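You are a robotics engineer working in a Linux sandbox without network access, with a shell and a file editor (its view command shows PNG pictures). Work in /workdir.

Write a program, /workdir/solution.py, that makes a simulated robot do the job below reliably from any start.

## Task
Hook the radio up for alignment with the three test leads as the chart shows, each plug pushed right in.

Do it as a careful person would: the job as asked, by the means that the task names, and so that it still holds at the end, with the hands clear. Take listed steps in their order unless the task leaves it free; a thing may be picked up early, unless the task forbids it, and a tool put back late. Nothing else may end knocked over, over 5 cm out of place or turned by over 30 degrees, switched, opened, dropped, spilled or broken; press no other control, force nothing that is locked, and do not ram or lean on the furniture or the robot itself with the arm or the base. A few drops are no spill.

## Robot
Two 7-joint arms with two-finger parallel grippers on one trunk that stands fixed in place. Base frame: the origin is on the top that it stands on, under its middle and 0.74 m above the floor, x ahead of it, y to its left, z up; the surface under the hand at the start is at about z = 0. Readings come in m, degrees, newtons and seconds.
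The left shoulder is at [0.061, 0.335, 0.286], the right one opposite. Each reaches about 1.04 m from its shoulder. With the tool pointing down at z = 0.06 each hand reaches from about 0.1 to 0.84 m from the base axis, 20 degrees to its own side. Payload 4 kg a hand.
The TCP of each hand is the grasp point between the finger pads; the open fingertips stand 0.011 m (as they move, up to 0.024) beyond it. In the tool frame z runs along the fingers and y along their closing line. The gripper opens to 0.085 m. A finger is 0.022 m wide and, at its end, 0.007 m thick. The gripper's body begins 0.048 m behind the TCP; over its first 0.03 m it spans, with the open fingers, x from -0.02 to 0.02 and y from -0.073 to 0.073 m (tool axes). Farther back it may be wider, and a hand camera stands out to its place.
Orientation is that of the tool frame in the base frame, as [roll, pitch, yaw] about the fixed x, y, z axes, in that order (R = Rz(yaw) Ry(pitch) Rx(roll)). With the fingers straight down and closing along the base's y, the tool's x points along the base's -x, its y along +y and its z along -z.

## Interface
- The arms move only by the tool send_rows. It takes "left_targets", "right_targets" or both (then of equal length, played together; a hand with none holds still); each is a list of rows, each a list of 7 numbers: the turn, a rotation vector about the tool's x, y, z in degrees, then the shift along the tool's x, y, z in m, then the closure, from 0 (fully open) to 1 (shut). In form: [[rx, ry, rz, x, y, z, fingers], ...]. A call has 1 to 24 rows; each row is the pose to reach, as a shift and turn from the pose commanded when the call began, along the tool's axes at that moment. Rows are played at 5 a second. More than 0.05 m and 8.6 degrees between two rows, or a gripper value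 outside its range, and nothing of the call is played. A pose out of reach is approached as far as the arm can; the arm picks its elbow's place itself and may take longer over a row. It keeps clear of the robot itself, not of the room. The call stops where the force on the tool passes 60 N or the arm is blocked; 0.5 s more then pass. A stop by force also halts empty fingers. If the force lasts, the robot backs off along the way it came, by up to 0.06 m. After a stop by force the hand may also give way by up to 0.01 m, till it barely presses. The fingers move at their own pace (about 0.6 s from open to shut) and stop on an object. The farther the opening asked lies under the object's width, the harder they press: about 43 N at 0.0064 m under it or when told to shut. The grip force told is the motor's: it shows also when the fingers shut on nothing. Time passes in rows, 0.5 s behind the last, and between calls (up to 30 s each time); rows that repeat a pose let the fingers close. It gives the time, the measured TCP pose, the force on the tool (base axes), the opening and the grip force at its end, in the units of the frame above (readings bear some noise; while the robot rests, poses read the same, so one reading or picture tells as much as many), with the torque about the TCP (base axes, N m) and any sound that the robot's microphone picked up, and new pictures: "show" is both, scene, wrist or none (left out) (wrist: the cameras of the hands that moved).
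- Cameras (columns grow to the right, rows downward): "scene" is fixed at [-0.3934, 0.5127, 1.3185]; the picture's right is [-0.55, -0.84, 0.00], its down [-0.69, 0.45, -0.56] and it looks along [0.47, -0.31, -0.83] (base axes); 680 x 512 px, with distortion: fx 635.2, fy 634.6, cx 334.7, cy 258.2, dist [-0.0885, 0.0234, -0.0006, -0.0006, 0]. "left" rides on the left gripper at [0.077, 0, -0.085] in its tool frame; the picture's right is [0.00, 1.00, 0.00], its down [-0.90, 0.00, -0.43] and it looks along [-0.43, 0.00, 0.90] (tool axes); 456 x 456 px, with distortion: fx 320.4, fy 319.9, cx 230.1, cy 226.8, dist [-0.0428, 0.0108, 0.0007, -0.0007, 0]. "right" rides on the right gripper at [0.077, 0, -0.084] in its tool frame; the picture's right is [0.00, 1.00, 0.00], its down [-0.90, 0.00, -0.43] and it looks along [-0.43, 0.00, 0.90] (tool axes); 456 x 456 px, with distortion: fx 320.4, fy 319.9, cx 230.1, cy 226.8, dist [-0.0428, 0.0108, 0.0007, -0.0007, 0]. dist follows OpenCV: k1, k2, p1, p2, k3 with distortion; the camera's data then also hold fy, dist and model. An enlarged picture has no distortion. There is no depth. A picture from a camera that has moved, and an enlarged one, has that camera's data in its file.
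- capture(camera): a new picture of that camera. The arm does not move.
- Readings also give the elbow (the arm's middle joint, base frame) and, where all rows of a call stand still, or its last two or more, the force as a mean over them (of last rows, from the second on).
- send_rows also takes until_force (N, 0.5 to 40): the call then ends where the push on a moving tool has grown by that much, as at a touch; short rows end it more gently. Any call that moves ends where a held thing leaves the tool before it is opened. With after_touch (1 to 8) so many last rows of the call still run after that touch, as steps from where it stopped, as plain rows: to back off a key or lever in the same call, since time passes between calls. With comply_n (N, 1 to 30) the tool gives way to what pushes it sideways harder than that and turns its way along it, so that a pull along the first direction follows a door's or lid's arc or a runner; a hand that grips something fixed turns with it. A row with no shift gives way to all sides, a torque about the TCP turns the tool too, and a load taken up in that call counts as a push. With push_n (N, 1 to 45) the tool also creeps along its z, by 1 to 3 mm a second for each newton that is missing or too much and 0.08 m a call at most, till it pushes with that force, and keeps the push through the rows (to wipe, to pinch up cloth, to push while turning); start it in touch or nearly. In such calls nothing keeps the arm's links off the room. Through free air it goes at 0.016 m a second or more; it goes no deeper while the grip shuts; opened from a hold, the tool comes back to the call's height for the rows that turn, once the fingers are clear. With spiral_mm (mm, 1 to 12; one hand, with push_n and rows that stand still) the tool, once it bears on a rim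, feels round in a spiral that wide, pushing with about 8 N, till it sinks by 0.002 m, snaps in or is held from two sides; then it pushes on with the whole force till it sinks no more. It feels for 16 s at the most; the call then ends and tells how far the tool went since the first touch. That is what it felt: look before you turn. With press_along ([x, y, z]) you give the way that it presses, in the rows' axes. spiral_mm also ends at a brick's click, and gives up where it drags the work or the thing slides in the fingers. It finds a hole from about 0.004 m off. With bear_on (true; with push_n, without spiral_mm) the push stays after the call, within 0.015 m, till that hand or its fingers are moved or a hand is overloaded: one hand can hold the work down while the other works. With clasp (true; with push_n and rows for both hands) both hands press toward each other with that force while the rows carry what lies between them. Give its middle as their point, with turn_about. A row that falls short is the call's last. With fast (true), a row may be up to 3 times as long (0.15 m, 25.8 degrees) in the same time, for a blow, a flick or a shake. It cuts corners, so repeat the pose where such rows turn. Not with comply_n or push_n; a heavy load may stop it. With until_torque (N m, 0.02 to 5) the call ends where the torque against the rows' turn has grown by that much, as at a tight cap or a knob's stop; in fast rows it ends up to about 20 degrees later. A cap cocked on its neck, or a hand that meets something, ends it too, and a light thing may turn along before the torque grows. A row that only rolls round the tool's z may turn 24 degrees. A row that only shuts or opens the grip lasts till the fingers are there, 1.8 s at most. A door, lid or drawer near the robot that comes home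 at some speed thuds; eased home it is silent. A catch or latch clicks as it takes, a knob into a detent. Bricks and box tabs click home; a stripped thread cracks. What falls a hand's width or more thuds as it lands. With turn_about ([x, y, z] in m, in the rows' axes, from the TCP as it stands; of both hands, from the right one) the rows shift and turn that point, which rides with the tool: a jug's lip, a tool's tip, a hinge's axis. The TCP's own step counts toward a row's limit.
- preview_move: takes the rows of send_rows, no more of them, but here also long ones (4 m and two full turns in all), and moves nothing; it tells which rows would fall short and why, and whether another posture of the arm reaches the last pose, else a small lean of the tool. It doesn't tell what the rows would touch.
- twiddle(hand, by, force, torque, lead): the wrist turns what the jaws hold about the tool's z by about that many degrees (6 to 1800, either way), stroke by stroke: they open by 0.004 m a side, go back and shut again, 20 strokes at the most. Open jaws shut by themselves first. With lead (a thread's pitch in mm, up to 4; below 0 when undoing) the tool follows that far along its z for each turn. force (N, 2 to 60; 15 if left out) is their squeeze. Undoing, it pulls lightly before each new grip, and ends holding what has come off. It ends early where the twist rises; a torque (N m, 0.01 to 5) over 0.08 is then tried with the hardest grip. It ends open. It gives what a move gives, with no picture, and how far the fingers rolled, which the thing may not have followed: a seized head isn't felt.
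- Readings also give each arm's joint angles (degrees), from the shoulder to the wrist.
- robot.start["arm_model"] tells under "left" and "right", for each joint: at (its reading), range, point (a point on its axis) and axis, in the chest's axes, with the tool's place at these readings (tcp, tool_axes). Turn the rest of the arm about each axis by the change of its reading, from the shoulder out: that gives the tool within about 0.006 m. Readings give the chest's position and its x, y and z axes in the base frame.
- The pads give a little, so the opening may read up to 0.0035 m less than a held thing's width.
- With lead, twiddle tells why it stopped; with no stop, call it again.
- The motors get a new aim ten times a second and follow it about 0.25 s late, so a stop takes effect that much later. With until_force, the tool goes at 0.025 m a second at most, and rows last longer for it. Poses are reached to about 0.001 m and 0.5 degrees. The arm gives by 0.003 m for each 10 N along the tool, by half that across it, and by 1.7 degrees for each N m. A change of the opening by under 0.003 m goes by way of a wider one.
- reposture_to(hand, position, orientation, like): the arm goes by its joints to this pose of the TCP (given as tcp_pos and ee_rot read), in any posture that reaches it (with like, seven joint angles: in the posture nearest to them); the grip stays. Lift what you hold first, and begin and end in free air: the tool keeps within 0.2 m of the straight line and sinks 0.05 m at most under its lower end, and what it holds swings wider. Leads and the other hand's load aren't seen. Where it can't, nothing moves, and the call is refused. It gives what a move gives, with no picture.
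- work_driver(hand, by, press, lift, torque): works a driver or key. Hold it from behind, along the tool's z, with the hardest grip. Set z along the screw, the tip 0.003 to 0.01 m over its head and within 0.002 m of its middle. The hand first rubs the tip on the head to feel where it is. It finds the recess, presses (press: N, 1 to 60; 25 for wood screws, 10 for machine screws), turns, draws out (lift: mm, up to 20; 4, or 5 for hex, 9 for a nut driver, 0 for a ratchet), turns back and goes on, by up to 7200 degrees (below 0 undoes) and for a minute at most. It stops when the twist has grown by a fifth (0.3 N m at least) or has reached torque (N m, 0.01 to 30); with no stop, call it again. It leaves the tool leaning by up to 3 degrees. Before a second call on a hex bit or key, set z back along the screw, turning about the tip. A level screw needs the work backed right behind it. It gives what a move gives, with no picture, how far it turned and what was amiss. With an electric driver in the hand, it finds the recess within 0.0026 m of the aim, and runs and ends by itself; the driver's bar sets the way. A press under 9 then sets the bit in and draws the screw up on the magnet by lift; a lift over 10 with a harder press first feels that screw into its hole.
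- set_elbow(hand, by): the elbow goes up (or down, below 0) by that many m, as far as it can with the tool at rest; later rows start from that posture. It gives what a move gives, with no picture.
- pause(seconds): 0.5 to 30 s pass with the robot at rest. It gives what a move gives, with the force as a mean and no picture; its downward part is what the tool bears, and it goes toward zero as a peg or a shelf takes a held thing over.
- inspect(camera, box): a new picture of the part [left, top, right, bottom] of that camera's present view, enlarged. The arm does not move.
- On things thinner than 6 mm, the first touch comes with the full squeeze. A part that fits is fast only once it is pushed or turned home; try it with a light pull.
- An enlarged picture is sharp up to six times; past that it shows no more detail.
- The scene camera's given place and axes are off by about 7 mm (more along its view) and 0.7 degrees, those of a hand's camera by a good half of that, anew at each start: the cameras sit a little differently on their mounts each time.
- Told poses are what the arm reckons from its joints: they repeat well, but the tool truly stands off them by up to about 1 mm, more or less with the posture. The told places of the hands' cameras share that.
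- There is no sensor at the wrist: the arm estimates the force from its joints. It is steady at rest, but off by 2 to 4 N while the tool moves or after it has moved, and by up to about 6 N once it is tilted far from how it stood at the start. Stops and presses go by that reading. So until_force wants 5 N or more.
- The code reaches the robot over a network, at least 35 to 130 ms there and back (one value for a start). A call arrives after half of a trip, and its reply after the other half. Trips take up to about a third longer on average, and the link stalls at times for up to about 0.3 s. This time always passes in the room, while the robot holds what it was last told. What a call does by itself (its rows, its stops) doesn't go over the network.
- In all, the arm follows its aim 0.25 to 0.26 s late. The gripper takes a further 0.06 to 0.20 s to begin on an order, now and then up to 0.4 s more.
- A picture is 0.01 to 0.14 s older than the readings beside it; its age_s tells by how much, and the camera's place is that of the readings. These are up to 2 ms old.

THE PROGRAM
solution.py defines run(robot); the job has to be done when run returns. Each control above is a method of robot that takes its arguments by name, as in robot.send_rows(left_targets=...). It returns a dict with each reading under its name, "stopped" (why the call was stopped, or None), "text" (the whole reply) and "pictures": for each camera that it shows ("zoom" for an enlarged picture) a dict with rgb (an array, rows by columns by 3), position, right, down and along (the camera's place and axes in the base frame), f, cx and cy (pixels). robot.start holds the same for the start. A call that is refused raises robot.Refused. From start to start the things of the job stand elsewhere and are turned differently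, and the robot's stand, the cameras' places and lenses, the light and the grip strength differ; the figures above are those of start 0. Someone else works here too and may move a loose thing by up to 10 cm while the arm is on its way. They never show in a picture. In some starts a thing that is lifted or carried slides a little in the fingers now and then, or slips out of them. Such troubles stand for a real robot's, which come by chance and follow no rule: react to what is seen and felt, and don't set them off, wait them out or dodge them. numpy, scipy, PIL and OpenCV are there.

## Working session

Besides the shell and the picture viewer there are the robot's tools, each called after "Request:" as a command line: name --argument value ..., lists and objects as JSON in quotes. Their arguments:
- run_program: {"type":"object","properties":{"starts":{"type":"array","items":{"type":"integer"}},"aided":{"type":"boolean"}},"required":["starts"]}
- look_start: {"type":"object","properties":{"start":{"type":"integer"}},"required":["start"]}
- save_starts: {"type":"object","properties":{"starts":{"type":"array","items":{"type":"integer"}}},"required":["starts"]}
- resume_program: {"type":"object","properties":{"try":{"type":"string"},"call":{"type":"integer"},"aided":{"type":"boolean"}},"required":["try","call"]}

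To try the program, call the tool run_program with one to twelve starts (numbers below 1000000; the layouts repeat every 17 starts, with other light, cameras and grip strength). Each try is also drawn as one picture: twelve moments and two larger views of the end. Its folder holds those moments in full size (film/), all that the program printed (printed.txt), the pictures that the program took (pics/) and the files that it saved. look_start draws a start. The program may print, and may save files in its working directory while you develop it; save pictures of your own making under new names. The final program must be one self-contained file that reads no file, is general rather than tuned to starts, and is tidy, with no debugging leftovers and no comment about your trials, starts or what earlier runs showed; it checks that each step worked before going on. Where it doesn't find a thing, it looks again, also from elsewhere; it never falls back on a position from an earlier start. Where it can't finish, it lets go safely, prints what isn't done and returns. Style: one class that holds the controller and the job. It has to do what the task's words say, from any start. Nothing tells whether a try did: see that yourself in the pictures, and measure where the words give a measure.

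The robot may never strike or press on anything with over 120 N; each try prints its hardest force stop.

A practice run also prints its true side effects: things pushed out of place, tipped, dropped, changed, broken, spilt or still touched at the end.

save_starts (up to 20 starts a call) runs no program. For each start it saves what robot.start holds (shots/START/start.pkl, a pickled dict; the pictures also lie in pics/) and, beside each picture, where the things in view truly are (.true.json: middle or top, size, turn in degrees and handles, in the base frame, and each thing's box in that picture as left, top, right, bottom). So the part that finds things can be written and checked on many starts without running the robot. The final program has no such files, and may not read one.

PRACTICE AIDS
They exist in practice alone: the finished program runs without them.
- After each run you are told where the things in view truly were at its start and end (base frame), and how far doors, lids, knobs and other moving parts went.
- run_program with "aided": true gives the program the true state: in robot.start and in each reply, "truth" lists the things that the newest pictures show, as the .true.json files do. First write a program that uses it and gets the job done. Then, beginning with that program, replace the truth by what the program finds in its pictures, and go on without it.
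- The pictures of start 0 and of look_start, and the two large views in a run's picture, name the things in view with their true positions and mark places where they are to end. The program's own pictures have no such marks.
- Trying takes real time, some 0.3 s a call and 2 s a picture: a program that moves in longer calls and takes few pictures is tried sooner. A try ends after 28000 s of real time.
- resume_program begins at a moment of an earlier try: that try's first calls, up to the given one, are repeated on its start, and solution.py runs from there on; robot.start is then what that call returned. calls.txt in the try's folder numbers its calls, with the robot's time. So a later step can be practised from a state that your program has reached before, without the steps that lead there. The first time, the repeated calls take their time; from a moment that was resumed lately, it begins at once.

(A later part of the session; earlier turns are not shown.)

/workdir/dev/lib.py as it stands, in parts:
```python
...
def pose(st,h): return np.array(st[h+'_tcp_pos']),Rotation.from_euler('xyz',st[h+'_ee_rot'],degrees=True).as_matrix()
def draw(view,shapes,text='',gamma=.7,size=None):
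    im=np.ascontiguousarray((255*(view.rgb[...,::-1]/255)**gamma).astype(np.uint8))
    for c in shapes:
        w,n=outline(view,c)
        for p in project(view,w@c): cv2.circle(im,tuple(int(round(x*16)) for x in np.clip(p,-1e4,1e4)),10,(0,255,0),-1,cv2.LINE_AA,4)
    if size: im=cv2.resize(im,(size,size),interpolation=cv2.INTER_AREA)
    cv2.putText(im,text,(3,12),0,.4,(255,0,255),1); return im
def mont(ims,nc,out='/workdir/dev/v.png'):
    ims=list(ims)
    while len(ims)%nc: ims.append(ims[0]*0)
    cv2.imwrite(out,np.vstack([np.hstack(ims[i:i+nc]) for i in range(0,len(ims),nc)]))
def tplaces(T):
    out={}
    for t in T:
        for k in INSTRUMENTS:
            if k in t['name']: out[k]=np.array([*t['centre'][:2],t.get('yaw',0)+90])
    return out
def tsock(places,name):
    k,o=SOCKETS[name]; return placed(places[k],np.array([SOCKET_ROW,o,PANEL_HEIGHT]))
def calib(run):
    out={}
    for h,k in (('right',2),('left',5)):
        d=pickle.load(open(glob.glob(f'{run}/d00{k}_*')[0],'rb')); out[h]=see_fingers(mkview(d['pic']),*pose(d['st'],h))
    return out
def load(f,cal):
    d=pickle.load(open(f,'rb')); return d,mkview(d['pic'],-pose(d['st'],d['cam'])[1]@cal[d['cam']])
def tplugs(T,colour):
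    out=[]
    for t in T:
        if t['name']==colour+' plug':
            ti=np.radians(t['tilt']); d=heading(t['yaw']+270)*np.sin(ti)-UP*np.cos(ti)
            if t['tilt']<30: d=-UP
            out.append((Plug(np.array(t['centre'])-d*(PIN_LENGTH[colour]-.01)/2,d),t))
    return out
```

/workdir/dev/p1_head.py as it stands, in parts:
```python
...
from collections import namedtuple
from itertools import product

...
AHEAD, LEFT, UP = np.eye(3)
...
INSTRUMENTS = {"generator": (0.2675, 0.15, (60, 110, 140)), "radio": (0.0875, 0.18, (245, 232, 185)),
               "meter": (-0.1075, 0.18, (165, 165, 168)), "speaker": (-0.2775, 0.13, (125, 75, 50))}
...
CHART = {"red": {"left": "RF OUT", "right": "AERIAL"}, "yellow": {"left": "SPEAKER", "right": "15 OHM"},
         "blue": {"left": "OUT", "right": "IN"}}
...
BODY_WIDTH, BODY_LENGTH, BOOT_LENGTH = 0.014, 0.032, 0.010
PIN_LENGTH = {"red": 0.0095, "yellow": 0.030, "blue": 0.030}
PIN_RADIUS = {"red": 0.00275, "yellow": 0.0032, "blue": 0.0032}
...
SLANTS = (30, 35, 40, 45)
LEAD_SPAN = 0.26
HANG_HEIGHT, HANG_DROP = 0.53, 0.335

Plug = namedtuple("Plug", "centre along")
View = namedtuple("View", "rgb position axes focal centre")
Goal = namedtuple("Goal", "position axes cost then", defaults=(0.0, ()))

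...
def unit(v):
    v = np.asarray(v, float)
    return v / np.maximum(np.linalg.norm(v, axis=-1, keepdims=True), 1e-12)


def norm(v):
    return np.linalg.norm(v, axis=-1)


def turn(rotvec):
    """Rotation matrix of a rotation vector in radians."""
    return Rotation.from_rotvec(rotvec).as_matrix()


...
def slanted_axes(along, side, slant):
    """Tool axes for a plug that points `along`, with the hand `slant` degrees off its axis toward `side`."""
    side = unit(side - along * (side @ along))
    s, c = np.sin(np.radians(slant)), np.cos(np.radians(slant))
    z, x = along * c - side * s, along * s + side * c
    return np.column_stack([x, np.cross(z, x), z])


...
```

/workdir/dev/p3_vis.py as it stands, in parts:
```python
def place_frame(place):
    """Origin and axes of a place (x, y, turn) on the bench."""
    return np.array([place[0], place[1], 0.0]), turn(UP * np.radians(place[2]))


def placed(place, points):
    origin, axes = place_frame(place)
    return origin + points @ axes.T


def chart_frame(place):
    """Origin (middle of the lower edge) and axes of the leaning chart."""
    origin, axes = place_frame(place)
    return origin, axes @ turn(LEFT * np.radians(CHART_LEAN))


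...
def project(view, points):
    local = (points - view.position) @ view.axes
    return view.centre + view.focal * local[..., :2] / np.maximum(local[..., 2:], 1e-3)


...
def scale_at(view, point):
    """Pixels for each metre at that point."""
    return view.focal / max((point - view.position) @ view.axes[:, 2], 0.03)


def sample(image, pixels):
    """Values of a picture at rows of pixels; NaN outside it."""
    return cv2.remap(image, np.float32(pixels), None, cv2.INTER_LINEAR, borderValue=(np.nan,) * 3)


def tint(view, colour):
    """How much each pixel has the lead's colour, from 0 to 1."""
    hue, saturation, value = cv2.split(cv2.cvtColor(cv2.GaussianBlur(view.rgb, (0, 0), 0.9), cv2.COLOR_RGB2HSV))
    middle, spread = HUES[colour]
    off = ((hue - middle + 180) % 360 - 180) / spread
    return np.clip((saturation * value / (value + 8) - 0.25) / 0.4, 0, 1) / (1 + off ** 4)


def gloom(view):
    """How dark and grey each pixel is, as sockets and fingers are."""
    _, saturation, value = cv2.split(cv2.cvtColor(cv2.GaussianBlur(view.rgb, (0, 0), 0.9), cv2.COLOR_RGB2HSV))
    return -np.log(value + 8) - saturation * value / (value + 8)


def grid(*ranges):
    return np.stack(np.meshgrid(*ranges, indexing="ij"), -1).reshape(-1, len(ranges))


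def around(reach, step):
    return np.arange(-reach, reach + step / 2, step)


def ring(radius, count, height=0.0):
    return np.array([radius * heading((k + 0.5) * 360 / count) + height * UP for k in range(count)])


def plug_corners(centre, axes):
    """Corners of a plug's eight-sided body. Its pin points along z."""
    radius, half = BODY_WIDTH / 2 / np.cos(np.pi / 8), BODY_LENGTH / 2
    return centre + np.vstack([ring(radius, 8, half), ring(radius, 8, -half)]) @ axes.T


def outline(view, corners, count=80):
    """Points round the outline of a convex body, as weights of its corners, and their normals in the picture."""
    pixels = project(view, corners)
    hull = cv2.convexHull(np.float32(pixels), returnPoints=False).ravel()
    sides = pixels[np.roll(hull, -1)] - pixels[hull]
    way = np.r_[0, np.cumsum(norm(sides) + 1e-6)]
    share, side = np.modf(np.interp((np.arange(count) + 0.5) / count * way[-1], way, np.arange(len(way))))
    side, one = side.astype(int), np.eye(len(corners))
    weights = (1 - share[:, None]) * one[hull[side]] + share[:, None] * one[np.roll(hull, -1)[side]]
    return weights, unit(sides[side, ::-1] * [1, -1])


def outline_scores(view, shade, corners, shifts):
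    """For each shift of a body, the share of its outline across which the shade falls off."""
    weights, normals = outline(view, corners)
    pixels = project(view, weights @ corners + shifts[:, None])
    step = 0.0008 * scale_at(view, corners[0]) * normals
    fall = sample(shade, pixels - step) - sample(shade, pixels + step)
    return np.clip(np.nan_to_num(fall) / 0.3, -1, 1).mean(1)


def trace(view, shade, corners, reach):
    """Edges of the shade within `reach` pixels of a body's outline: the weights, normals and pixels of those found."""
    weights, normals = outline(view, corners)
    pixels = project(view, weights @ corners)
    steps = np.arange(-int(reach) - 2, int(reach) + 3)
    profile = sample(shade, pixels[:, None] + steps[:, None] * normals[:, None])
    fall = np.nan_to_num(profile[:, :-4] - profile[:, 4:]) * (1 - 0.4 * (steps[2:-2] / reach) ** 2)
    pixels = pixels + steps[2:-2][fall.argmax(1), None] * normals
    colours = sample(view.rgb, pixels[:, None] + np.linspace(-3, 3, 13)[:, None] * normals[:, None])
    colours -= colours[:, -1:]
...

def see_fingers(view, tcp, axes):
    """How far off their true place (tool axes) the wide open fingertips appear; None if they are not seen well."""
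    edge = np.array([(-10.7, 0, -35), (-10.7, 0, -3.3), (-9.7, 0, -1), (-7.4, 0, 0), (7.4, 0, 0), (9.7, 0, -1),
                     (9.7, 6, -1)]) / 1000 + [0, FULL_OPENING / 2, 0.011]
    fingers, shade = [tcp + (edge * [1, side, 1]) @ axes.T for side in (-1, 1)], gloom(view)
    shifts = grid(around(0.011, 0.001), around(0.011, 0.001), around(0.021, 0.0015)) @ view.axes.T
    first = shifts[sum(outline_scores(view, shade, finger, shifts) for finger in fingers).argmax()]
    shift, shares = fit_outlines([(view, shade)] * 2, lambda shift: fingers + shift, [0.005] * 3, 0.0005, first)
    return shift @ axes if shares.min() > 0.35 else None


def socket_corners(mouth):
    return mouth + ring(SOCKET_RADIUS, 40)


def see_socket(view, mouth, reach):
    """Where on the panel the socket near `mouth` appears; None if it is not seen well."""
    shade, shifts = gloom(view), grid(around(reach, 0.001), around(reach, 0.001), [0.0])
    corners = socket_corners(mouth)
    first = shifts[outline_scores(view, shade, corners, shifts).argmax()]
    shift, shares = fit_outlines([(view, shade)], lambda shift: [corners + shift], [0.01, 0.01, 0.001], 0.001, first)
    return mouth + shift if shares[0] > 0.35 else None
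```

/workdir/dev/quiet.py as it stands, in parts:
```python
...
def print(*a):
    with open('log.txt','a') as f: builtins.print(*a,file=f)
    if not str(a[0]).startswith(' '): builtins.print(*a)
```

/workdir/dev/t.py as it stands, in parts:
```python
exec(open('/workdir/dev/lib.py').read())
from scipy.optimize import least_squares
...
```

View /workdir/dev/v.png

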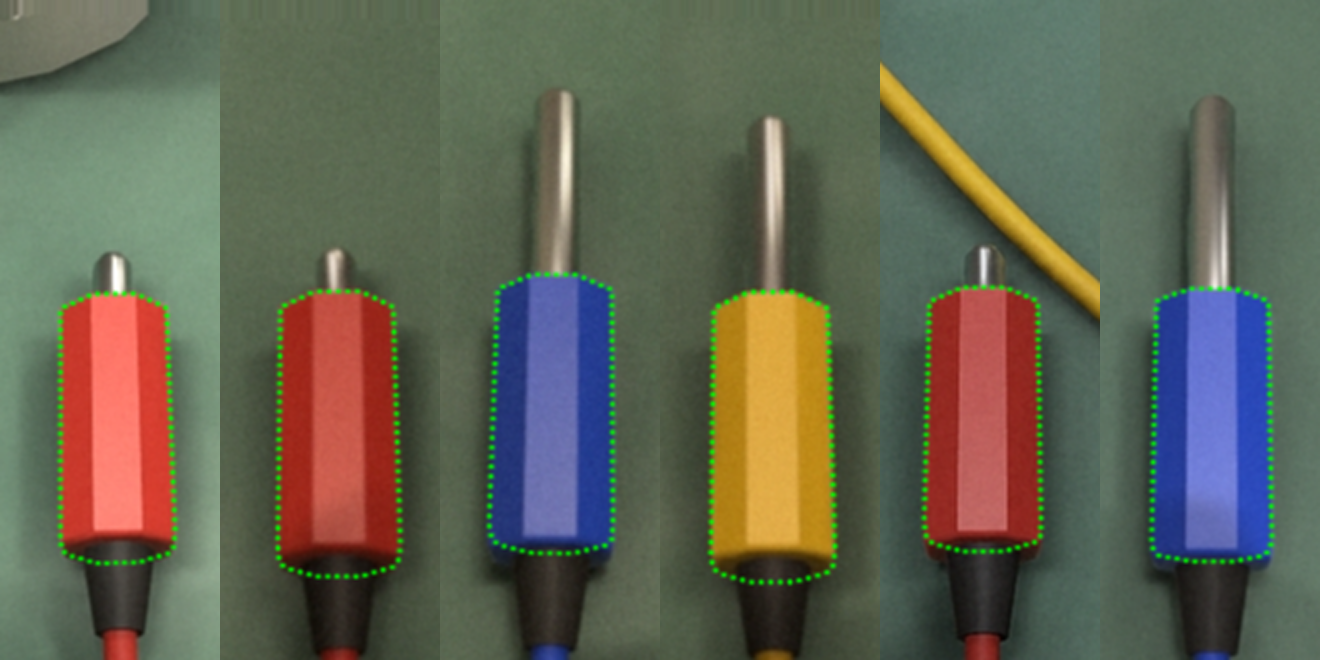

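```bash
cd /workdir && python3 - <<'E'
s=open('dev/p3_vis.py').read()
a=s.index('def ring('); b=s.index('def see_fingers')
s=s[:a]+'''def ring(radius, count, height=0.0):
    angles = (np.arange(count) + 0.5) * 2 * np.pi / count
    return np.column_stack([radius * np.cos(angles), radius * np.sin(angles), np.full(count, height)])


def outline(view, corners, part=slice(None), count=80):
    """Points round the outline of a convex part, as weights of the corners, and their normals in the picture."""
    pixels, one = project(view, corners[part]), np.eye(len(corners))[part]
    hull = cv2.convexHull(np.float32(pixels), returnPoints=False).ravel()
    sides = pixels[np.roll(hull, -1)] - pixels[hull]
    way = np.r_[0, np.cumsum(norm(sides) + 1e-6)]
    share, side = np.modf(np.interp((np.arange(count) + 0.5) / count * way[-1], way, np.arange(len(way))))
    side = side.astype(int)
    weights = (1 - share[:, None]) * one[hull[side]] + share[:, None] * one[np.roll(hull, -1)[side]]
    return weights, unit(sides[side, ::-1] * [1, -1])


def plug_corners(colour):
    """Corners of a plug's eight-sided body (32), boot (16) and pin (16). The pin points along z."""
    radius, half, pin = BODY_WIDTH / 2 / np.cos(np.pi / 8), BODY_LENGTH / 2, PIN_RADIUS[colour]
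    rings = [(radius - 0.0004, half), (radius, half - 0.0004), (radius, 0.0008 - half), (radius - 0.0008, -half),
             (0.0048, -half), (0.0032, -half - BOOT_LENGTH), (pin, half), (pin, half + PIN_LENGTH[colour])]
    return np.vstack([ring(size, 8, height) for size, height in rings])


def plug_outline(view, corners):
    """Outline of what shows of a plug's colour: its body, less the boot or the pin where that stands in front."""
    body = outline(view, corners, slice(32))
    rear, front = corners[32:40].mean(0), corners[48:56].mean(0)
    level = (view.position - rear) @ unit(front - rear)
    if 0 < level < BODY_LENGTH:
        return body
    cover = outline(view, corners, slice(32, 48) if level <= 0 else slice(48, 64), 40)
    on_body, on_cover = project(view, body[0] @ corners), project(view, cover[0] @ corners)
    free = ((on_body[:, None] - on_cover) * cover[1]).sum(2).max(1) > 0
    over = ((on_cover[:, None] - on_body) * body[1]).sum(2).max(1) < 0
    return np.vstack([body[0][free], cover[0][over]]), np.vstack([body[1][free], -cover[1][over]])


def outline_scores(sight, corners, shifts):
    """For each shift of a body, the share of its outline across which the shade falls off."""
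    weights, normals = sight.outline(sight.view, corners)
    pixels = project(sight.view, weights @ corners + shifts[:, None])
    step = 0.0008 * scale_at(sight.view, corners[0]) * normals
    fall = sample(sight.shade, pixels - step) - sample(sight.shade, pixels + step)
    return np.clip(np.nan_to_num(fall) / 0.3, -1, 1).mean(1)


def trace(sight, corners, reach):
    """Edges of the shade within `reach` pixels of a body's outline: weights, normals, and pixels (NaN for none)."""
    weights, normals = sight.outline(sight.view, corners)
    pixels = project(sight.view, weights @ corners)
    steps = np.arange(-int(reach) - 2, int(reach) + 3)
    profile = sample(sight.shade, pixels[:, None] + steps[:, None] * normals[:, None])
    fall = np.nan_to_num(profile[:, :-4] - profile[:, 4:]) * (1 - 0.4 * (steps[2:-2] / reach) ** 2)
    pixels = pixels + steps[2:-2][fall.argmax(1), None] * normals
    colours = sample(sight.view.rgb, pixels[:, None] + np.linspace(-3, 3, 13)[:, None] * normals[:, None])
    colours -= colours[:, -1:]
    inside = (colours * colours[:, :1]).sum(2) / ((colours[:, :1] ** 2).sum(2) + 1e-6)
    fine = inside.sum(1) / 2 - 3.25
    fine[(fall.max(1) < 0.1) | (np.abs(fine) > 2.5)] = np.nan
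    return weights, normals, pixels + fine[:, None] * normals


def fit_outlines(sights, bodies, doubt, reach, first=None):
    """Fits numbers so that the outlines of bodies lie on edges.

    `bodies` gives for these numbers the corners of one body for each sight. The numbers are zero to within their
    doubt, and the edges are within `reach` at first. Returns the numbers and, for each sight, the share of the
    outline that lies on an edge.
    """
    def misses(numbers):
        return [np.nan_to_num(((project(sight.view, weights @ corners) - pixels) * normals).sum(1), nan=99.0)
                for sight, corners, (weights, normals, pixels) in zip(sights, bodies(numbers * doubt), edges)]

    doubt = np.asarray(doubt, float)
    numbers = np.zeros(len(doubt)) if first is None else first / doubt
    for share in (1, 1, 0.6, 0.4, 0.2, 0.1, 0, 0):
        shapes = bodies(numbers * doubt)
        reaches = [3 + share * reach * scale_at(sight.view, corners[0]) for sight, corners in zip(sights, shapes)]
        edges = list(map(trace, sights, shapes, reaches))
        slack = np.concatenate([np.full(len(edge[0]), pixels / 4) for edge, pixels in zip(edges, reaches)])
        miss, step = np.concatenate(misses(numbers)), np.zeros(len(doubt))
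        slopes = np.array([np.concatenate(misses(numbers + 0.01 * one)) - miss for one in np.eye(len(doubt))]) / 0.01
        for _ in range(5):
            weighted = slopes / (slack * (1 + ((miss + step @ slopes) / (2 * slack)) ** 2)) ** 2
            step = -np.linalg.solve(weighted @ slopes.T + np.eye(len(doubt)), weighted @ miss + numbers)
        numbers = numbers + step
    return numbers * doubt, np.array([np.exp(-(miss / 1.2) ** 2).mean() for miss in misses(numbers)])


'''+s[b:]
s=s.replace("fingers, shade = [tcp + (edge * [1, side, 1]) @ axes.T for side in (-1, 1)], gloom(view)","fingers, sight = [tcp + (edge * [1, side, 1]) @ axes.T for side in (-1, 1)], Sight(view, gloom(view), outline)")
s=s.replace("outline_scores(view, shade,","outline_scores(sight,").replace("[(view, shade)]","[sight]")
s=s.replace("shade, shifts = gloom(view), grid","sight, shifts = Sight(view, gloom(view), outline), grid")
open('dev/p3_vis.py','w').write(s)
h=open('dev/p1_head.py').read()
h=h.replace('Goal = namedtuple','Sight = namedtuple("Sight", "view shade outline")\nGoal = namedtuple')
open('dev/p1_head.py','w').write(h)
l=open('dev/lib.py').read().replace("w,n=outline(view,c)","w,n=(plug_outline if len(c)==64 else outline)(view,c)")
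open('dev/lib.py','w').write(l)
E
cat > dev/t2.py <<'E'
exec(open('/workdir/dev/lib.py').read())
def axes_of(along,top=UP): return slanted_axes(along,top+1e-3*AHEAD,0)
def body(c,A,m,colour):
    radius, half, pin = (BODY_WIDTH+m[0]) / 2 / np.cos(np.pi / 8), (BODY_LENGTH+m[1]) / 2, PIN_RADIUS[colour]
    a,b=.0004+m[2],.0008+m[3]
    rings = [(radius - a, half), (radius, half - a), (radius, b - half), (radius - b, -half),
             (0.0048+m[4], -half), (0.0032, -half - BOOT_LENGTH), (pin, half), (pin, half + PIN_LENGTH[colour])]
    return c+np.vstack([ring(size, 8, height) for size, height in rings])@A.T
ims=[]
for run in sorted(glob.glob('runs/012_start*')):
  cal=calib(run)
  for f in sorted(glob.glob(run+'/d0[0-9]*_near*')+glob.glob(run+'/d0[0-9]*_far*')+glob.glob(run+'/d0[0-9]*_grip*')):
    d,v=load(f,cal); col=d['colour']; P=tplugs(d['truth'],col)
    if not P: continue
    p,t=min(P,key=lambda p:norm(p[0].centre-d['target']))
    if t['tilt']<80: continue
    A=axes_of(p.along); S=Sight(v,tint(v,col),plug_outline)
    B=lambda x:[body(p.centre+A@x[:3],A@turn(x[3:6]),x[6:],col)]
    x,q=fit_outlines([S],B,[.0005,.005,.005,.1,.01,.05]+[1e-5]*5,.005)
    x,q2=fit_outlines([S],B,[.0001,.005,.005,.1,.003,.02]+[1e-3,1e-3,3e-4,3e-4,3e-4],.0005,x)
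    print(f[9:],col,x[:3]*1000,np.degrees(x[3:6]),x[6:]*1000,q,q2)
    c=project(v,p.centre).astype(int); im=draw(v,B(x),gamma=1)
    if 'grip' in f: ims.append(cv2.resize(cv2.getRectSubPix(im,(110,330),(int(c[0]),int(c[1])-25)),None,fx=2,fy=2,interpolation=cv2.INTER_CUBIC))
mont(ims[:6],6)
E
OMP_NUM_THREADS=1 python3 dev/t2.py
```

```text
start0/d009_far_left.pkl red [-0.   -0.36  0.45] [ 0.93  0.02 -0.07] [-0.32 -0.21 -0.07  0.15 -0.29] [0.9] [0.94]
start0/d010_near_left.pkl red [-0.    0.51 -0.89] [ 0.71 -0.01 -0.26] [-0.11 -0.37  0.    0.01 -0.25] [0.92] [0.94]
start0/d011_grip_left.pkl red [-0.    0.59 -0.93] [ 3.01 -0.02  0.8 ] [-0.29 -0.32  0.01  0.09  0.05] [0.67] [0.69]
start11/d009_far_left.pkl red [-0.   -0.4  -0.55] [-0.26  0.04 -0.06] [-0.46  0.05  0.01  0.15  0.  ] [0.96] [0.97]
start11/d010_near_left.pkl red [-0.    0.69 -1.61] [0.09 0.01 0.02] [-0.05  0.01  0.06  0.22 -0.35] [0.89] [0.92]
start11/d011_grip_left.pkl red [ 0.    0.19 -1.76] [-2.79 -0.03 -0.31] [ 0.14 -0.18 -0.   -0.23  0.19] [0.63] [0.62]
start11/d027_far_right.pkl blue [-0.   -2.45  1.51] [-0.42 -0.01 -0.  ] [-0.08 -0.39  0.01 -0.01  0.  ] [0.92] [0.98]
start11/d028_near_right.pkl blue [-0.    0.24  0.07] [-0.37  0.02 -0.  ] [-0.21 -0.66 -0.07  0.34 -0.27] [0.85] [0.89]
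start11/d029_grip_right.pkl blue [-0.    0.14  0.02] [-0.12  0.06  0.15] [-1.18 -0.46 -0.12  0.22  0.01] [0.54] [0.73]
start11/d045_far_left.pkl yellow [-0.   -1.31 -2.05] [ 0.09  0.02 -0.04] [-0.28  0.18 -0.04  0.03  0.  ] [0.96] [0.97]
start11/d046_near_left.pkl yellow [-0.    0.03 -2.09] [0.1  0.01 0.01] [ 0.03  0.02 -0.05  0.21 -0.06] [0.94] [0.95]
start11/d047_grip_left.pkl yellow [ 0.    0.85 -2.18] [ 3.03 -0.03  0.77] [ 0.63 -0.19  0.07 -0.16  0.58] [0.56] [0.59]
start3/d009_far_left.pkl red [-0.   -3.12  3.63] [-0.1   0.05  0.09] [-0.14 -0.2  -0.08 -0.03 -0.01] [0.93] [0.96]
start3/d010_near_left.pkl red [-0.   -1.02 -0.54] [ 0.56 -0.    0.61] [-0.12 -0.33 -0.01  0.02 -0.25] [0.9] [0.9]
start3/d011_grip_left.pkl red [-0.   -0.5  -1.11] [0.13 0.01 0.32] [-0.79  0.09 -0.14  0.13  0.03] [0.57] [0.72]
start3/d029_far_right.pkl blue [-0.   -0.07  0.42] [ 0.38 -0.02  0.16] [-0.04 -1.22  0.1   0.04  0.  ] [0.84] [0.91]
start3/d030_near_right.pkl blue [-0.    0.15 -1.12] [ 0.16  0.02 -0.27] [-0.07 -0.15 -0.02  0.09 -0.27] [0.91] [0.9]
start3/d031_grip_right.pkl blue [-0.    0.24 -1.13] [1.74 0.01 0.76] [ 0.27 -0.22 -0.05  0.01 -0.05] [0.64] [0.69]
start3/d049_far_left.pkl yellow [-0.   -1.4   3.13] [-0.71  0.04  0.03] [-0.12 -0.17 -0.06  0.09 -0.04] [0.93] [0.94]
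start3/d050_near_left.pkl yellow [-0.   -0.55 -1.55] [-0.11  0.   -0.08] [-0.15 -0.03 -0.04  0.19 -0.07] [0.91] [0.95]
start3/d051_grip_left.pkl yellow [ 0.    0.14 -1.01] [ 2.14 -0.04  0.48] [-0.24 -0.07 -0.03 -0.49  0.37] [0.68] [0.7]
```

View /workdir/dev/v.png

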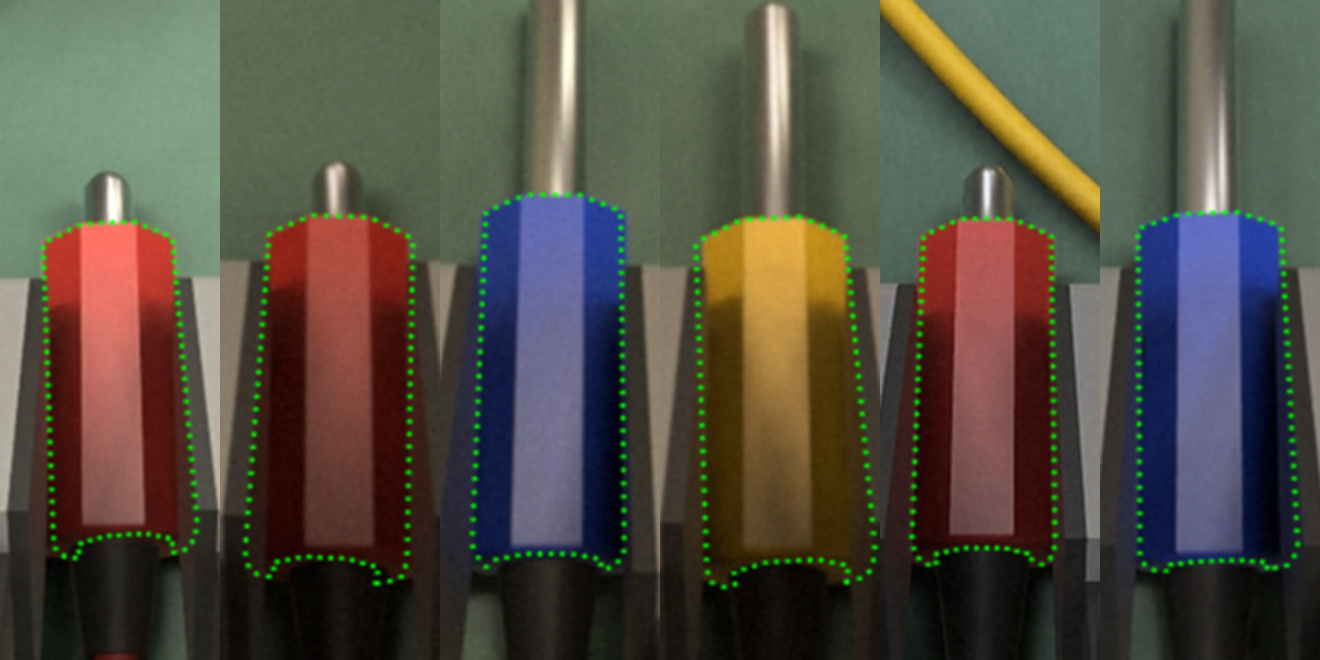

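```bash
cd /workdir && python3 - <<'E'
s=open('dev/p3_vis.py').read()
s=s.replace("(saturation * value / (value + 8) - 0.25) / 0.4, 0, 1)","(saturation * value / (value + 8) - 0.2) / 0.6, 0, 1)")
s=s.replace("(0.0048, -half)","(0.0045, -half)").replace("(radius, 0.0008 - half), (radius - 0.0008, -half)","(radius, 0.001 - half), (radius - 0.001, -half)")
s=s.replace('''def outline_scores(''','''def plug_creases(view, corners):
    """Points on the long edges between the faces of a plug that are in view, with normals to their darker side."""
    front, rear, one = corners[8:16], corners[16:24], np.eye(len(corners))
    facing = np.argsort(-unit(front - front.mean(0)) @ (view.position - front.mean(0)))[:2]
    share = np.linspace(0.1, 0.9, 14)[:, None, None]
    weights = (1 - share) * one[8 + facing] + share * one[16 + facing]
    normals = unit((project(view, front) - project(view, rear))[facing, ::-1] * [1, -1])
    pixels, step = project(view, weights @ corners), 0.0015 * scale_at(view, corners[0]) * normals
    fall = np.nansum(sample(view.rgb, pixels - step) - sample(view.rgb, pixels + step), (0, 2))
    return np.vstack(weights), np.tile(normals * np.where(fall < 0, -1, 1)[:, None], (len(share), 1))


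def plug_sights(view, colour):
    return [Sight(view, tint(view, colour), plug_outline),
            Sight(view, 1.5 * np.log(cv2.GaussianBlur(view.rgb.sum(2), (0, 0), 0.9) + 20), plug_creases)]


def outline_scores(''')
open('dev/p3_vis.py','w').write(s)
t=open('dev/t2.py').read()
t=t.replace("S=Sight(v,tint(v,col),plug_outline)","S=plug_sights(v,col)").replace("fit_outlines([S],B,[.0005","fit_outlines(S[:1],B,[.0005").replace("fit_outlines([S],B,[.0001","fit_outlines(S,B,[.0001").replace("x[6:],col)]","x[6:],col)]*2").replace("3e-4],.0005,x","3e-4],.0015,x")
open('dev/t2.py','w').write(t)
E
OMP_NUM_THREADS=1 python3 dev/t2.py | grep -v far
```

```text
start0/d010_near_left.pkl red [-0.    0.49 -0.85] [ 0.72 -0.01 -0.02] [-0.1  -0.45  0.04  0.01 -0.34] [0.91] [0.92 0.98]
start0/d011_grip_left.pkl red [ 0.    0.51 -1.01] [ 1.48 -0.03 -3.  ] [-0.4  -0.21 -0.07 -0.4   0.36] [0.67] [0.59 0.71]
start11/d010_near_left.pkl red [-0.    0.69 -1.6 ] [ 0.07  0.   -0.02] [-0.06 -0.01  0.08  0.17 -0.18] [0.89] [0.91 0.98]
start11/d011_grip_left.pkl red [-0.    0.52 -1.67] [ 0.25  0.03 -1.17] [-1.05  0.22 -0.11  0.19 -0.14] [0.6] [0.63 0.43]
start11/d028_near_right.pkl blue [-0.    0.22  0.07] [-0.35  0.03  0.33] [-0.19 -0.66 -0.08  0.24 -0.43] [0.87] [0.89 0.96]
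start11/d029_grip_right.pkl blue [-0.    0.09  0.01] [-0.09  0.06  2.21] [-1.11 -0.47 -0.11  0.27 -0.01] [0.51] [0.7  0.44]
start11/d046_near_left.pkl yellow [-0.    0.04 -2.05] [ 0.04  0.   -0.12] [ 0.03 -0.04 -0.04  0.15 -0.1 ] [0.95] [0.95 0.97]
start11/d047_grip_left.pkl yellow [-0.    0.51 -2.15] [ 0.17  0.01 -0.44] [-0.1  -0.   -0.1  -0.   -0.14] [0.55] [0.49 0.98]
start3/d010_near_left.pkl red [-0.   -1.01 -0.57] [ 0.58 -0.01  0.55] [-0.12 -0.27 -0.    0.01 -0.17] [0.91] [0.91 0.98]
start3/d011_grip_left.pkl red [ 0.   -0.5  -1.14] [ 0.55  0.   -0.2 ] [-0.59  0.06 -0.14 -0.09  0.18] [0.6] [0.71 0.77]
start3/d030_near_right.pkl blue [-0.    0.15 -1.14] [ 0.18  0.03 -0.33] [-0.05 -0.12  0.    0.16 -0.22] [0.91] [0.91 0.98]
start3/d031_grip_right.pkl blue [-0.    0.1  -1.11] [ 1.03  0.04 -2.27] [-0.17 -0.12 -0.07  0.01 -0.03] [0.66] [0.61 0.76]
start3/d050_near_left.pkl yellow [-0.   -0.57 -1.52] [-0.07 -0.01  0.39] [-0.14 -0.09 -0.04  0.17 -0.09] [0.91] [0.93 0.98]
start3/d051_grip_left.pkl yellow [ 0.    0.23 -1.06] [ 1.59 -0.02 -1.52] [-0.25 -0.18 -0.21 -0.46  0.3 ] [0.7] [0.67 0.75]
```

```bash
cd /workdir && cat >> dev/p3_vis.py <<'E'


def plug_body(colour, plug, change=np.zeros(6)):
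    """Corners of a plug after a small change of its pose."""
    centre, axes = moved(plug, change)
    return centre + plug_corners(colour) @ axes.T


def moved(plug, change):
    """The plug after a shift and a turn, both in its own axes."""
    return Plug(plug.centre + plug.axes @ change[:3], plug.axes @ turn(change[3:6]))


def gripped_outline(view, corners):
    """A plug's outline without the stretches along the pads, which mirror its colour."""
    weights, normals = plug_outline(view, corners)
    _, across, along = (weights @ plug_corners("red")).T
    free = (np.abs(across) < 0.0065) | (along > 0.009)
    return weights[free], normals[free]


def gripped_sights(view, colour):
    body, creases = plug_sights(view, colour)
    return [body._replace(outline=gripped_outline), creases]


def see_gripped(view, colour, plug):
    """The plug between the fingers, which may have slid and swivelled from where it was; None if it is not seen."""
    sights, best = gripped_sights(view, colour), (0.0, None)
    shifts = grid(around(0.008, 0.004), around(0.001, 0.0005), around(0.012, 0.0005))
    for swivel in (0.0, -0.25, 0.25):
        corners = plug_body(colour, plug, np.array([0, 0, 0, 0, swivel, 0]))
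        scores = outline_scores(sights[0], corners, shifts @ plug.axes.T) - 4 * norm(shifts)
        change, shares = fit_outlines(sights, lambda change: [plug_body(colour, plug, change)] * 2, GRIP_DOUBT, 0.0015,
                                      np.r_[shifts[scores.argmax()], 0, swivel, 0])
        best = max(best, (shares @ [0.7, 0.3] - 0.1 * abs(change[4]), moved(plug, change)), key=lambda fit: fit[0])
    DBG['own']=best[0]
    return best[1] if best[0] > 0.3 else None


def see_over_socket(own, side, colour, plug, mouth):
    """Refines a gripped plug and the socket under it with a second view, whose place is less well known."""
    sights = [*gripped_sights(own, colour), Sight(own, gloom(own), outline),
              *gripped_sights(side, colour), Sight(side, gloom(side), outline)]

    def bodies(numbers):
        shapes = [plug_body(colour, plug, numbers)] * 2 + [socket_corners(mouth + numbers[6:9])]
        return shapes + [corners + numbers[9:] for corners in shapes]

    shifts = grid(around(0.008, 0.0005), around(0.008, 0.0005), [0.0]) @ side.axes.T
    scores = outline_scores(sights[3], plug_body(colour, plug), shifts)
    scores += 2 * outline_scores(sights[5], socket_corners(mouth), shifts)
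    numbers, shares = fit_outlines(sights, bodies, [*GRIP_DOUBT, 0.003, 0.003, 0.001, 0.002, 0.002, 0.002], 0.002,
                                   np.r_[np.zeros(9), shifts[scores.argmax()]])
    DBG['joint']=shares,bodies(numbers),numbers
    return (moved(plug, numbers), mouth + numbers[6:9]) if shares[3] > 0.2 else (plug, mouth)
E
python3 - <<'E'
h=open('dev/p1_head.py').read()
h=h.replace('Plug = namedtuple("Plug", "centre along")','Plug = namedtuple("Plug", "centre axes")').replace("LEAD_SPAN =","GRIP_DOUBT = (0.004, 0.0007, 0.004, 0.015, 0.15, 0.03)\nLEAD_SPAN =")
h=h.replace("from itertools","from functools import lru_cache\nfrom itertools")
open('dev/p1_head.py','w').write(h)
s=open('dev/p3_vis.py').read().replace("def plug_corners","@lru_cache\ndef plug_corners")
open('dev/p3_vis.py','w').write(s)
l=open('dev/lib.py').read().replace("/2,d),t))","/2,slanted_axes(d,UP+1e-3*AHEAD,0)),t))")+"DBG={}\n"
open('dev/lib.py','w').write(l)
E
cat > dev/t3.py <<'E'
exec(open('/workdir/dev/lib.py').read())
ims=[]
for run in sorted(glob.glob('runs/012_start*')):
  cal=calib(run); last=None
  for f in sorted(glob.glob(run+'/d0[0-9]*_own*')):
    k=int(f.split('/d')[-1][:3])
    if run.endswith('t0') and k>36: continue
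    d,v=load(f,cal); col=d['colour']; h=d['cam']; d2,v2=load(glob.glob(f'{run}/d{k+1:03d}_*')[0],cal)
    tcp,A=pose(d['st'],h); c,al=d['held'][h]
    g=Plug(tcp+A@c,A@np.column_stack([np.cross(LEFT,al),LEFT,al]))
    pl=tplaces(d['truth']+d2['truth']); name=CHART[col][h]; tm=tsock(pl,name)
    t0=time.time(); p=see_gripped(v,col,g); m=see_socket(v,tm,.01)
    if p is None or m is None: print(f,'none',p is None,m is None); continue
    p2,m2=see_over_socket(v,v2,col,p,m); t0=time.time()-t0
    tp,t=min(tplugs(d['truth'],col),key=lambda q:norm(q[0].centre-g.centre))
    F=slanted_axes(-UP,A[:,0],0); L=.016+PIN_LENGTH[col]; mid=(PIN_LENGTH[col]-.01)/2
    err=lambda p,m:((p.centre+mid*p.axes[:,2]-m)-(t['centre']-tm))@F*1000
    print(f[14:-4],col[0],'own',err(p,m).round(1),np.degrees(p.axes[:,2]@F)[:2].round(1),'joint',err(p2,m2).round(1),np.degrees(p2.axes[:,2]@F)[:2].round(1),t['tilt'],'dtip',((p.centre+L*p.axes[:,2]-m-p2.centre-L*p2.axes[:,2]+m2)@F*1000)[0].round(1),DBG['joint'][0].round(1),round(t0,1))
    if (col,h)!=last:
        B=DBG['joint'][1]; ims+=[draw(v,B[1:3])[60:400,110:350],draw(v2,B[4:])[60:400,110:350]]
    last=col,h
mont(ims[:18],6)
E
OMP_NUM_THREADS=1 python3 dev/t3.py
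```

```text
0/d016_own_right r own [0.4 1.5 0.2] [ 1.7 -0.2] joint [0.2 1.5 0.4] [ 1.7 -0.4] 2 dtip 0.3 [0.9 0.9 1.  0.3 0.1 0.8] 0.1
0/d018_own_right r own [ 0.2  1.2 -0.3] [1.8 0.2] joint [ 0.1  1.2 -0.2] [ 1.8 -0.1] 2 dtip 0.1 [0.9 0.8 0.9 0.3 0.2 0.8] 0.1
0/d021_own_right r own [0.6 0.8 0.6] [1.9 0.4] joint [0.5 0.8 0.5] [2.  0.2] 2 dtip 0.0 [0.8 0.7 0.9 0.3 0.2 0.8] 0.1
0/d023_own_right r own [ 0.2 -0.1  0.7] [2.6 0.6] joint [-0.4  0.1  0.9] [4.9 0.2] 2 dtip -0.5 [0.8 0.8 0.9 0.3 0.1 0.9] 0.1
0/d025_own_right r own [ 0.6  0.6 -0.3] [1.8 0.2] joint [ 0.6  0.7 -0.3] [ 1.5 -0.1] 2 dtip 0.1 [0.8 0.8 0.9 0.3 0.2 0.8] 0.1
0/d028_own_left r own [-0.1  0.4  1.1] [ 8.1 -0. ] joint [0.2 0.4 0.8] [ 8.2 -0.1] 8 dtip -0.4 [0.8 0.7 0.8 0.6 0.1 0.7] 0.2
runs/012_start0/d030_own_left.pkl none False True
0/d033_own_left r own [-0.3  0.4 -0.2] [ 7.9 -0.3] joint [-0.3  0.5 -0.3] [ 7.9 -0.3] 8 dtip -0.1 [0.9 0.6 0.6 0.5 0.1 0.6] 0.2
0/d036_own_left r own [ 0.9  0.1 -0.5] [ 7.7 -0.2] joint [ 0.6  0.2 -0.3] [ 8.  -0.2] 8 dtip 0.2 [0.9 0.7 0.6 0.5 0.1 0.6] 0.2
11/d016_own_right r own [ 0.8 -0.6 -1.1] [-0.7  0.7] joint [-0.2 -0.3 -0.8] [-0.1  0.5] 1 dtip 0.8 [0.8 0.8 0.9 0.4 0.1 1. ] 0.1
11/d018_own_right r own [-0.8 -1.6  0.2] [3.8 1. ] joint [-0.8 -1.1 -0. ] [-1.1  0. ] 1 dtip 2.2 [0.6 0.7 0.9 0.4 0.1 0.9] 0.1
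11/d021_own_left r own [-0.2 -1.1 -0.3] [0.8 0.7] joint [ 0.  -1.2 -0.4] [-0.   0.7] 0 dtip 0.2 [0.7 0.7 1.  0.6 0.1 0.8] 0.1
11/d023_own_left r own [-0.5 -1.3  0.2] [0.6 0.7] joint [ 0.  -1.3 -0. ] [0.5 0.8] 1 dtip -0.4 [0.9 0.6 0.8 0.5 0.1 0.7] 0.1
11/d034_own_left b own [ 0.4 -0.7 -0.2] [-0.8  0.5] joint [ 0.5 -0.7 -0.2] [-1.2  0.9] 2 dtip 0.2 [0.7 0.9 1.  0.4 0.1 1. ] 0.1
11/d036_own_left b own [0.3 0.2 0.1] [0.1 0.1] joint [ 0.8 -0.  -0.1] [0.1 0.6] 2 dtip -0.5 [0.6 0.8 0.9 0.3 0.1 0.9] 0.1
11/d039_own_right b own [-1.1 -0.1  0.4] [1.9 0.4] joint [-1.2 -0.2  0.3] [0.8 0.2] 0 dtip 0.8 [0.7 0.4 1.  0.6 0.1 1. ] 0.2
11/d041_own_right b own [-1.5 -0.6  0.7] [ 2.1 -0. ] joint [-1.4 -0.7  0.6] [0.8 0. ] 0 dtip 0.7 [0.7 0.5 0.9 0.6 0.1 0.9] 0.1
11/d052_own_right y own [ 0.4 -1.   0.1] [-0.7  0.6] joint [-0.1 -1.   0.4] [-1.7  0.4] 2 dtip 1.2 [0.8 0.8 1.  0.3 0.2 1. ] 0.2
11/d054_own_right y own [ 0.5 -0.6  0.1] [-0.7  0.4] joint [ 0.2 -0.7  0.2] [-1.4  0.2] 2 dtip 0.7 [0.9 0.8 0.9 0.3 0.2 0.9] 0.2
11/d057_own_left y own [ 1.6 -0.9 -1.7] [2.  0.1] joint [-0.1 -0.8 -0.6] [0.4 0.5] 0 dtip 2.6 [0.7 0.7 0.9 0.5 0.1 0.9] 0.2
11/d059_own_left y own [ 1.7 -0.7 -0.7] [1.8 0. ] joint [-0.2 -0.6  0.4] [0.4 0.5] 0 dtip 2.7 [0.8 0.7 0.9 0.6 0.1 0.9] 0.2
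3/d016_own_right r own [ 0.2  0.6 -0.6] [-0.8  0.4] joint [ 0.1  0.4 -0.3] [-2.7  0.2] 2 dtip 1.0 [0.7 0.9 0.9 0.6 0.4 0.9] 0.1
3/d018_own_right r own [ 1.   1.1 -0.1] [-0.8  0.3] joint [0.8 0.8 0.2] [-2.7  0.3] 3 dtip 1.1 [0.7 0.8 0.9 0.6 0.4 0.8] 0.1
3/d020_own_right r own [-0.   0.6  0.1] [-0.4 -0. ] joint [-0.1  0.4  0.3] [-2.3 -0.1] 2 dtip 1.0 [0.7 0.9 0.9 0.6 0.4 0.8] 0.1
3/d023_own_left r own [-2.2 -0.2  1.3] [ 0.8 -0. ] joint [-0.4 -0.2  0.1] [ 0.8 -0.1] 1 dtip -1.9 [0.8 0.7 0.9 0.7 0.1 1. ] 0.2
3/d025_own_left r own [-1.6  0.5  1.5] [0.3 0.2] joint [-0.1  0.5  0.7] [0.7 0.6] 1 dtip -1.7 [0.9 0.7 0.9 0.6 0.1 0.9] 0.2
3/d036_own_left b own [0.4 1.  1.1] [-1.8  0.6] joint [1.3 1.  0.3] [-2.5  0.6] 3 dtip -0.4 [0.9 0.9 0.9 0.6 0.1 0.9] 0.2
3/d038_own_left b own [0.  0.4 1. ] [-1.2  0.6] joint [1.1 0.4 0.2] [-1.8  0.6] 2 dtip -0.7 [0.9 0.9 0.9 0.6 0.1 0.9] 0.2
3/d040_own_left b own [-0.2  0.7  0.8] [-1.6  0.4] joint [ 0.8  0.7 -0. ] [-2.4  0.6] 3 dtip -0.5 [0.9 0.9 0.9 0.6 0.1 0.9] 0.2
3/d043_own_right b own [-3.5 -0.3  1.3] [1.4 0.2] joint [-3.5 -0.3  1.3] [1.4 0.2] 1 dtip 0.0 [0.8 0.5 1.  0.1 0.4 1. ] 0.2
3/d045_own_right b own [ 0.3 -0.5  0.9] [2.1 0. ] joint [ 0.9 -0.7  0.8] [0.3 0.1] 1 dtip 0.6 [0.8 0.5 0.9 0.7 0.1 0.9] 0.1
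3/d056_own_right y own [ 0.7 -1.   0.1] [-1.1 -0.5] joint [ 1.3 -1.  -0.2] [-2.6 -0.4] 2 dtip 0.4 [0.8 0.7 1.  0.2 0.2 1. ] 0.2
3/d058_own_right y own [ 0.7 -0.6  0.7] [-0.8 -0.4] joint [ 1.4 -0.6  0.4] [-2.4 -0.5] 2 dtip 0.3 [0.8 0.7 0.9 0.2 0.1 0.9] 0.2
3/d061_own_left y own [ 0.9 -0.1  0.4] [ 0.2 -0.2] joint [ 1.2 -0.1 -0.1] [ 0.7 -0. ] 1 dtip -0.6 [0.8 0.8 1.  0.6 0.  0.9] 0.2
3/d063_own_left y own [0.3 0.1 0.2] [ 0.5 -0.2] joint [ 0.7  0.1 -0.2] [0.7 0.1] 1 dtip -0.5 [0.9 0.8 0.9 0.6 0.1 0.9] 0.2
```

View /workdir/dev/v.png

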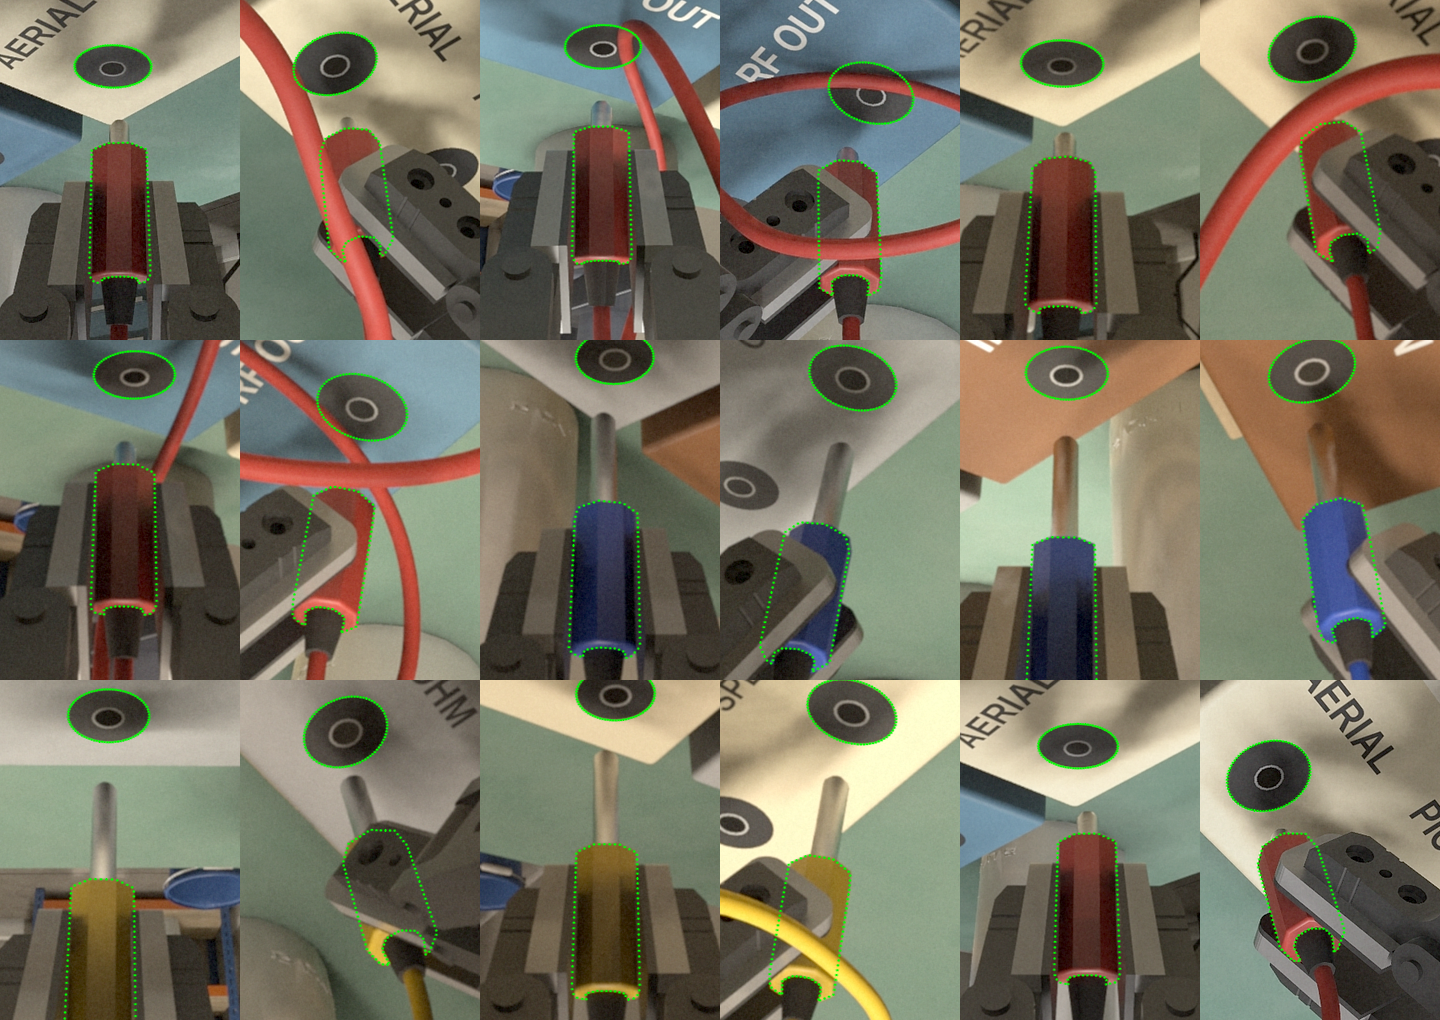

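```bash
cd /workdir && cat > dev/t.py <<'E'
exec(open('/workdir/dev/lib.py').read())
run='runs/012_start3'; cal=calib(run)
d,v=load(run+'/d005_survey_left.pkl',cal)
def tchart(T):
    t=[t for t in T if t['name']=='hook-up chart'][0]; pl=np.array([*t['centre'][:2],t['yaw']+90]); return np.r_[placed(pl,np.array([-.0965,0,0]))[:2],pl[2]]
ch=tchart(d['truth']); o,A=chart_frame(ch)
g=grid([0.],np.arange(.25,-.25,-.001),np.arange(.35,-.05,-.001)).reshape(500,400,3).transpose(1,0,2)
st=pickle.load(open('shots/3/start.pkl','rb'))
ims=[np.nan_to_num(sample(w.rgb,project(w,o+g@A.T))) for w in (v,load(run+'/d006_survey_left.pkl',cal)[1])]
b=[t for t in d['truth'] if t['name']=='test board'][0]; pl=np.array([*b['centre'][:2],b['yaw']+90])
g=grid(np.arange(.15,-.15,-.001),np.arange(.5,-.5,-.001),[.068]).reshape(300,1000,3)
v2=load(run+'/d002_survey_right.pkl',cal)[1]
P=sample(v.rgb,project(v,placed(pl,g))); P[:,500:]=sample(v2.rgb,project(v2,placed(pl,g)))[:,500:]
im=np.vstack([np.hstack(ims),np.nan_to_num(P)]).astype(np.uint8)[...,::-1].copy()
im[::50,::4]=(255,0,255); im[::4,::50]=(255,0,255)
cv2.imwrite('dev/v.png',im)
E
python3 dev/t.py; python3 - <<'E'
exec(open('/workdir/dev/lib.py').read())
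E=[]
for s in range(17):
    T=sum([json.load(open(f)) if isinstance(json.load(open(f)),list) else json.load(open(f))['things'] for f in glob.glob(f'/workdir/shots/{s}/**/*.true.json',recursive=True)],[])
    pl=tplaces(T); ks=list(pl); o,A=place_frame(pl[ks[0]])
    for k in ks[1:]: E.append(np.r_[((np.r_[pl[k][:2],0]-o)@A)[:2]*1000-[0,1000*(INSTRUMENTS[k][0]-INSTRUMENTS[ks[0]][0])],pl[k][2]])
print(np.abs(E).max(0))
E
```

```text
[4.49 0.96 1.  ]
```

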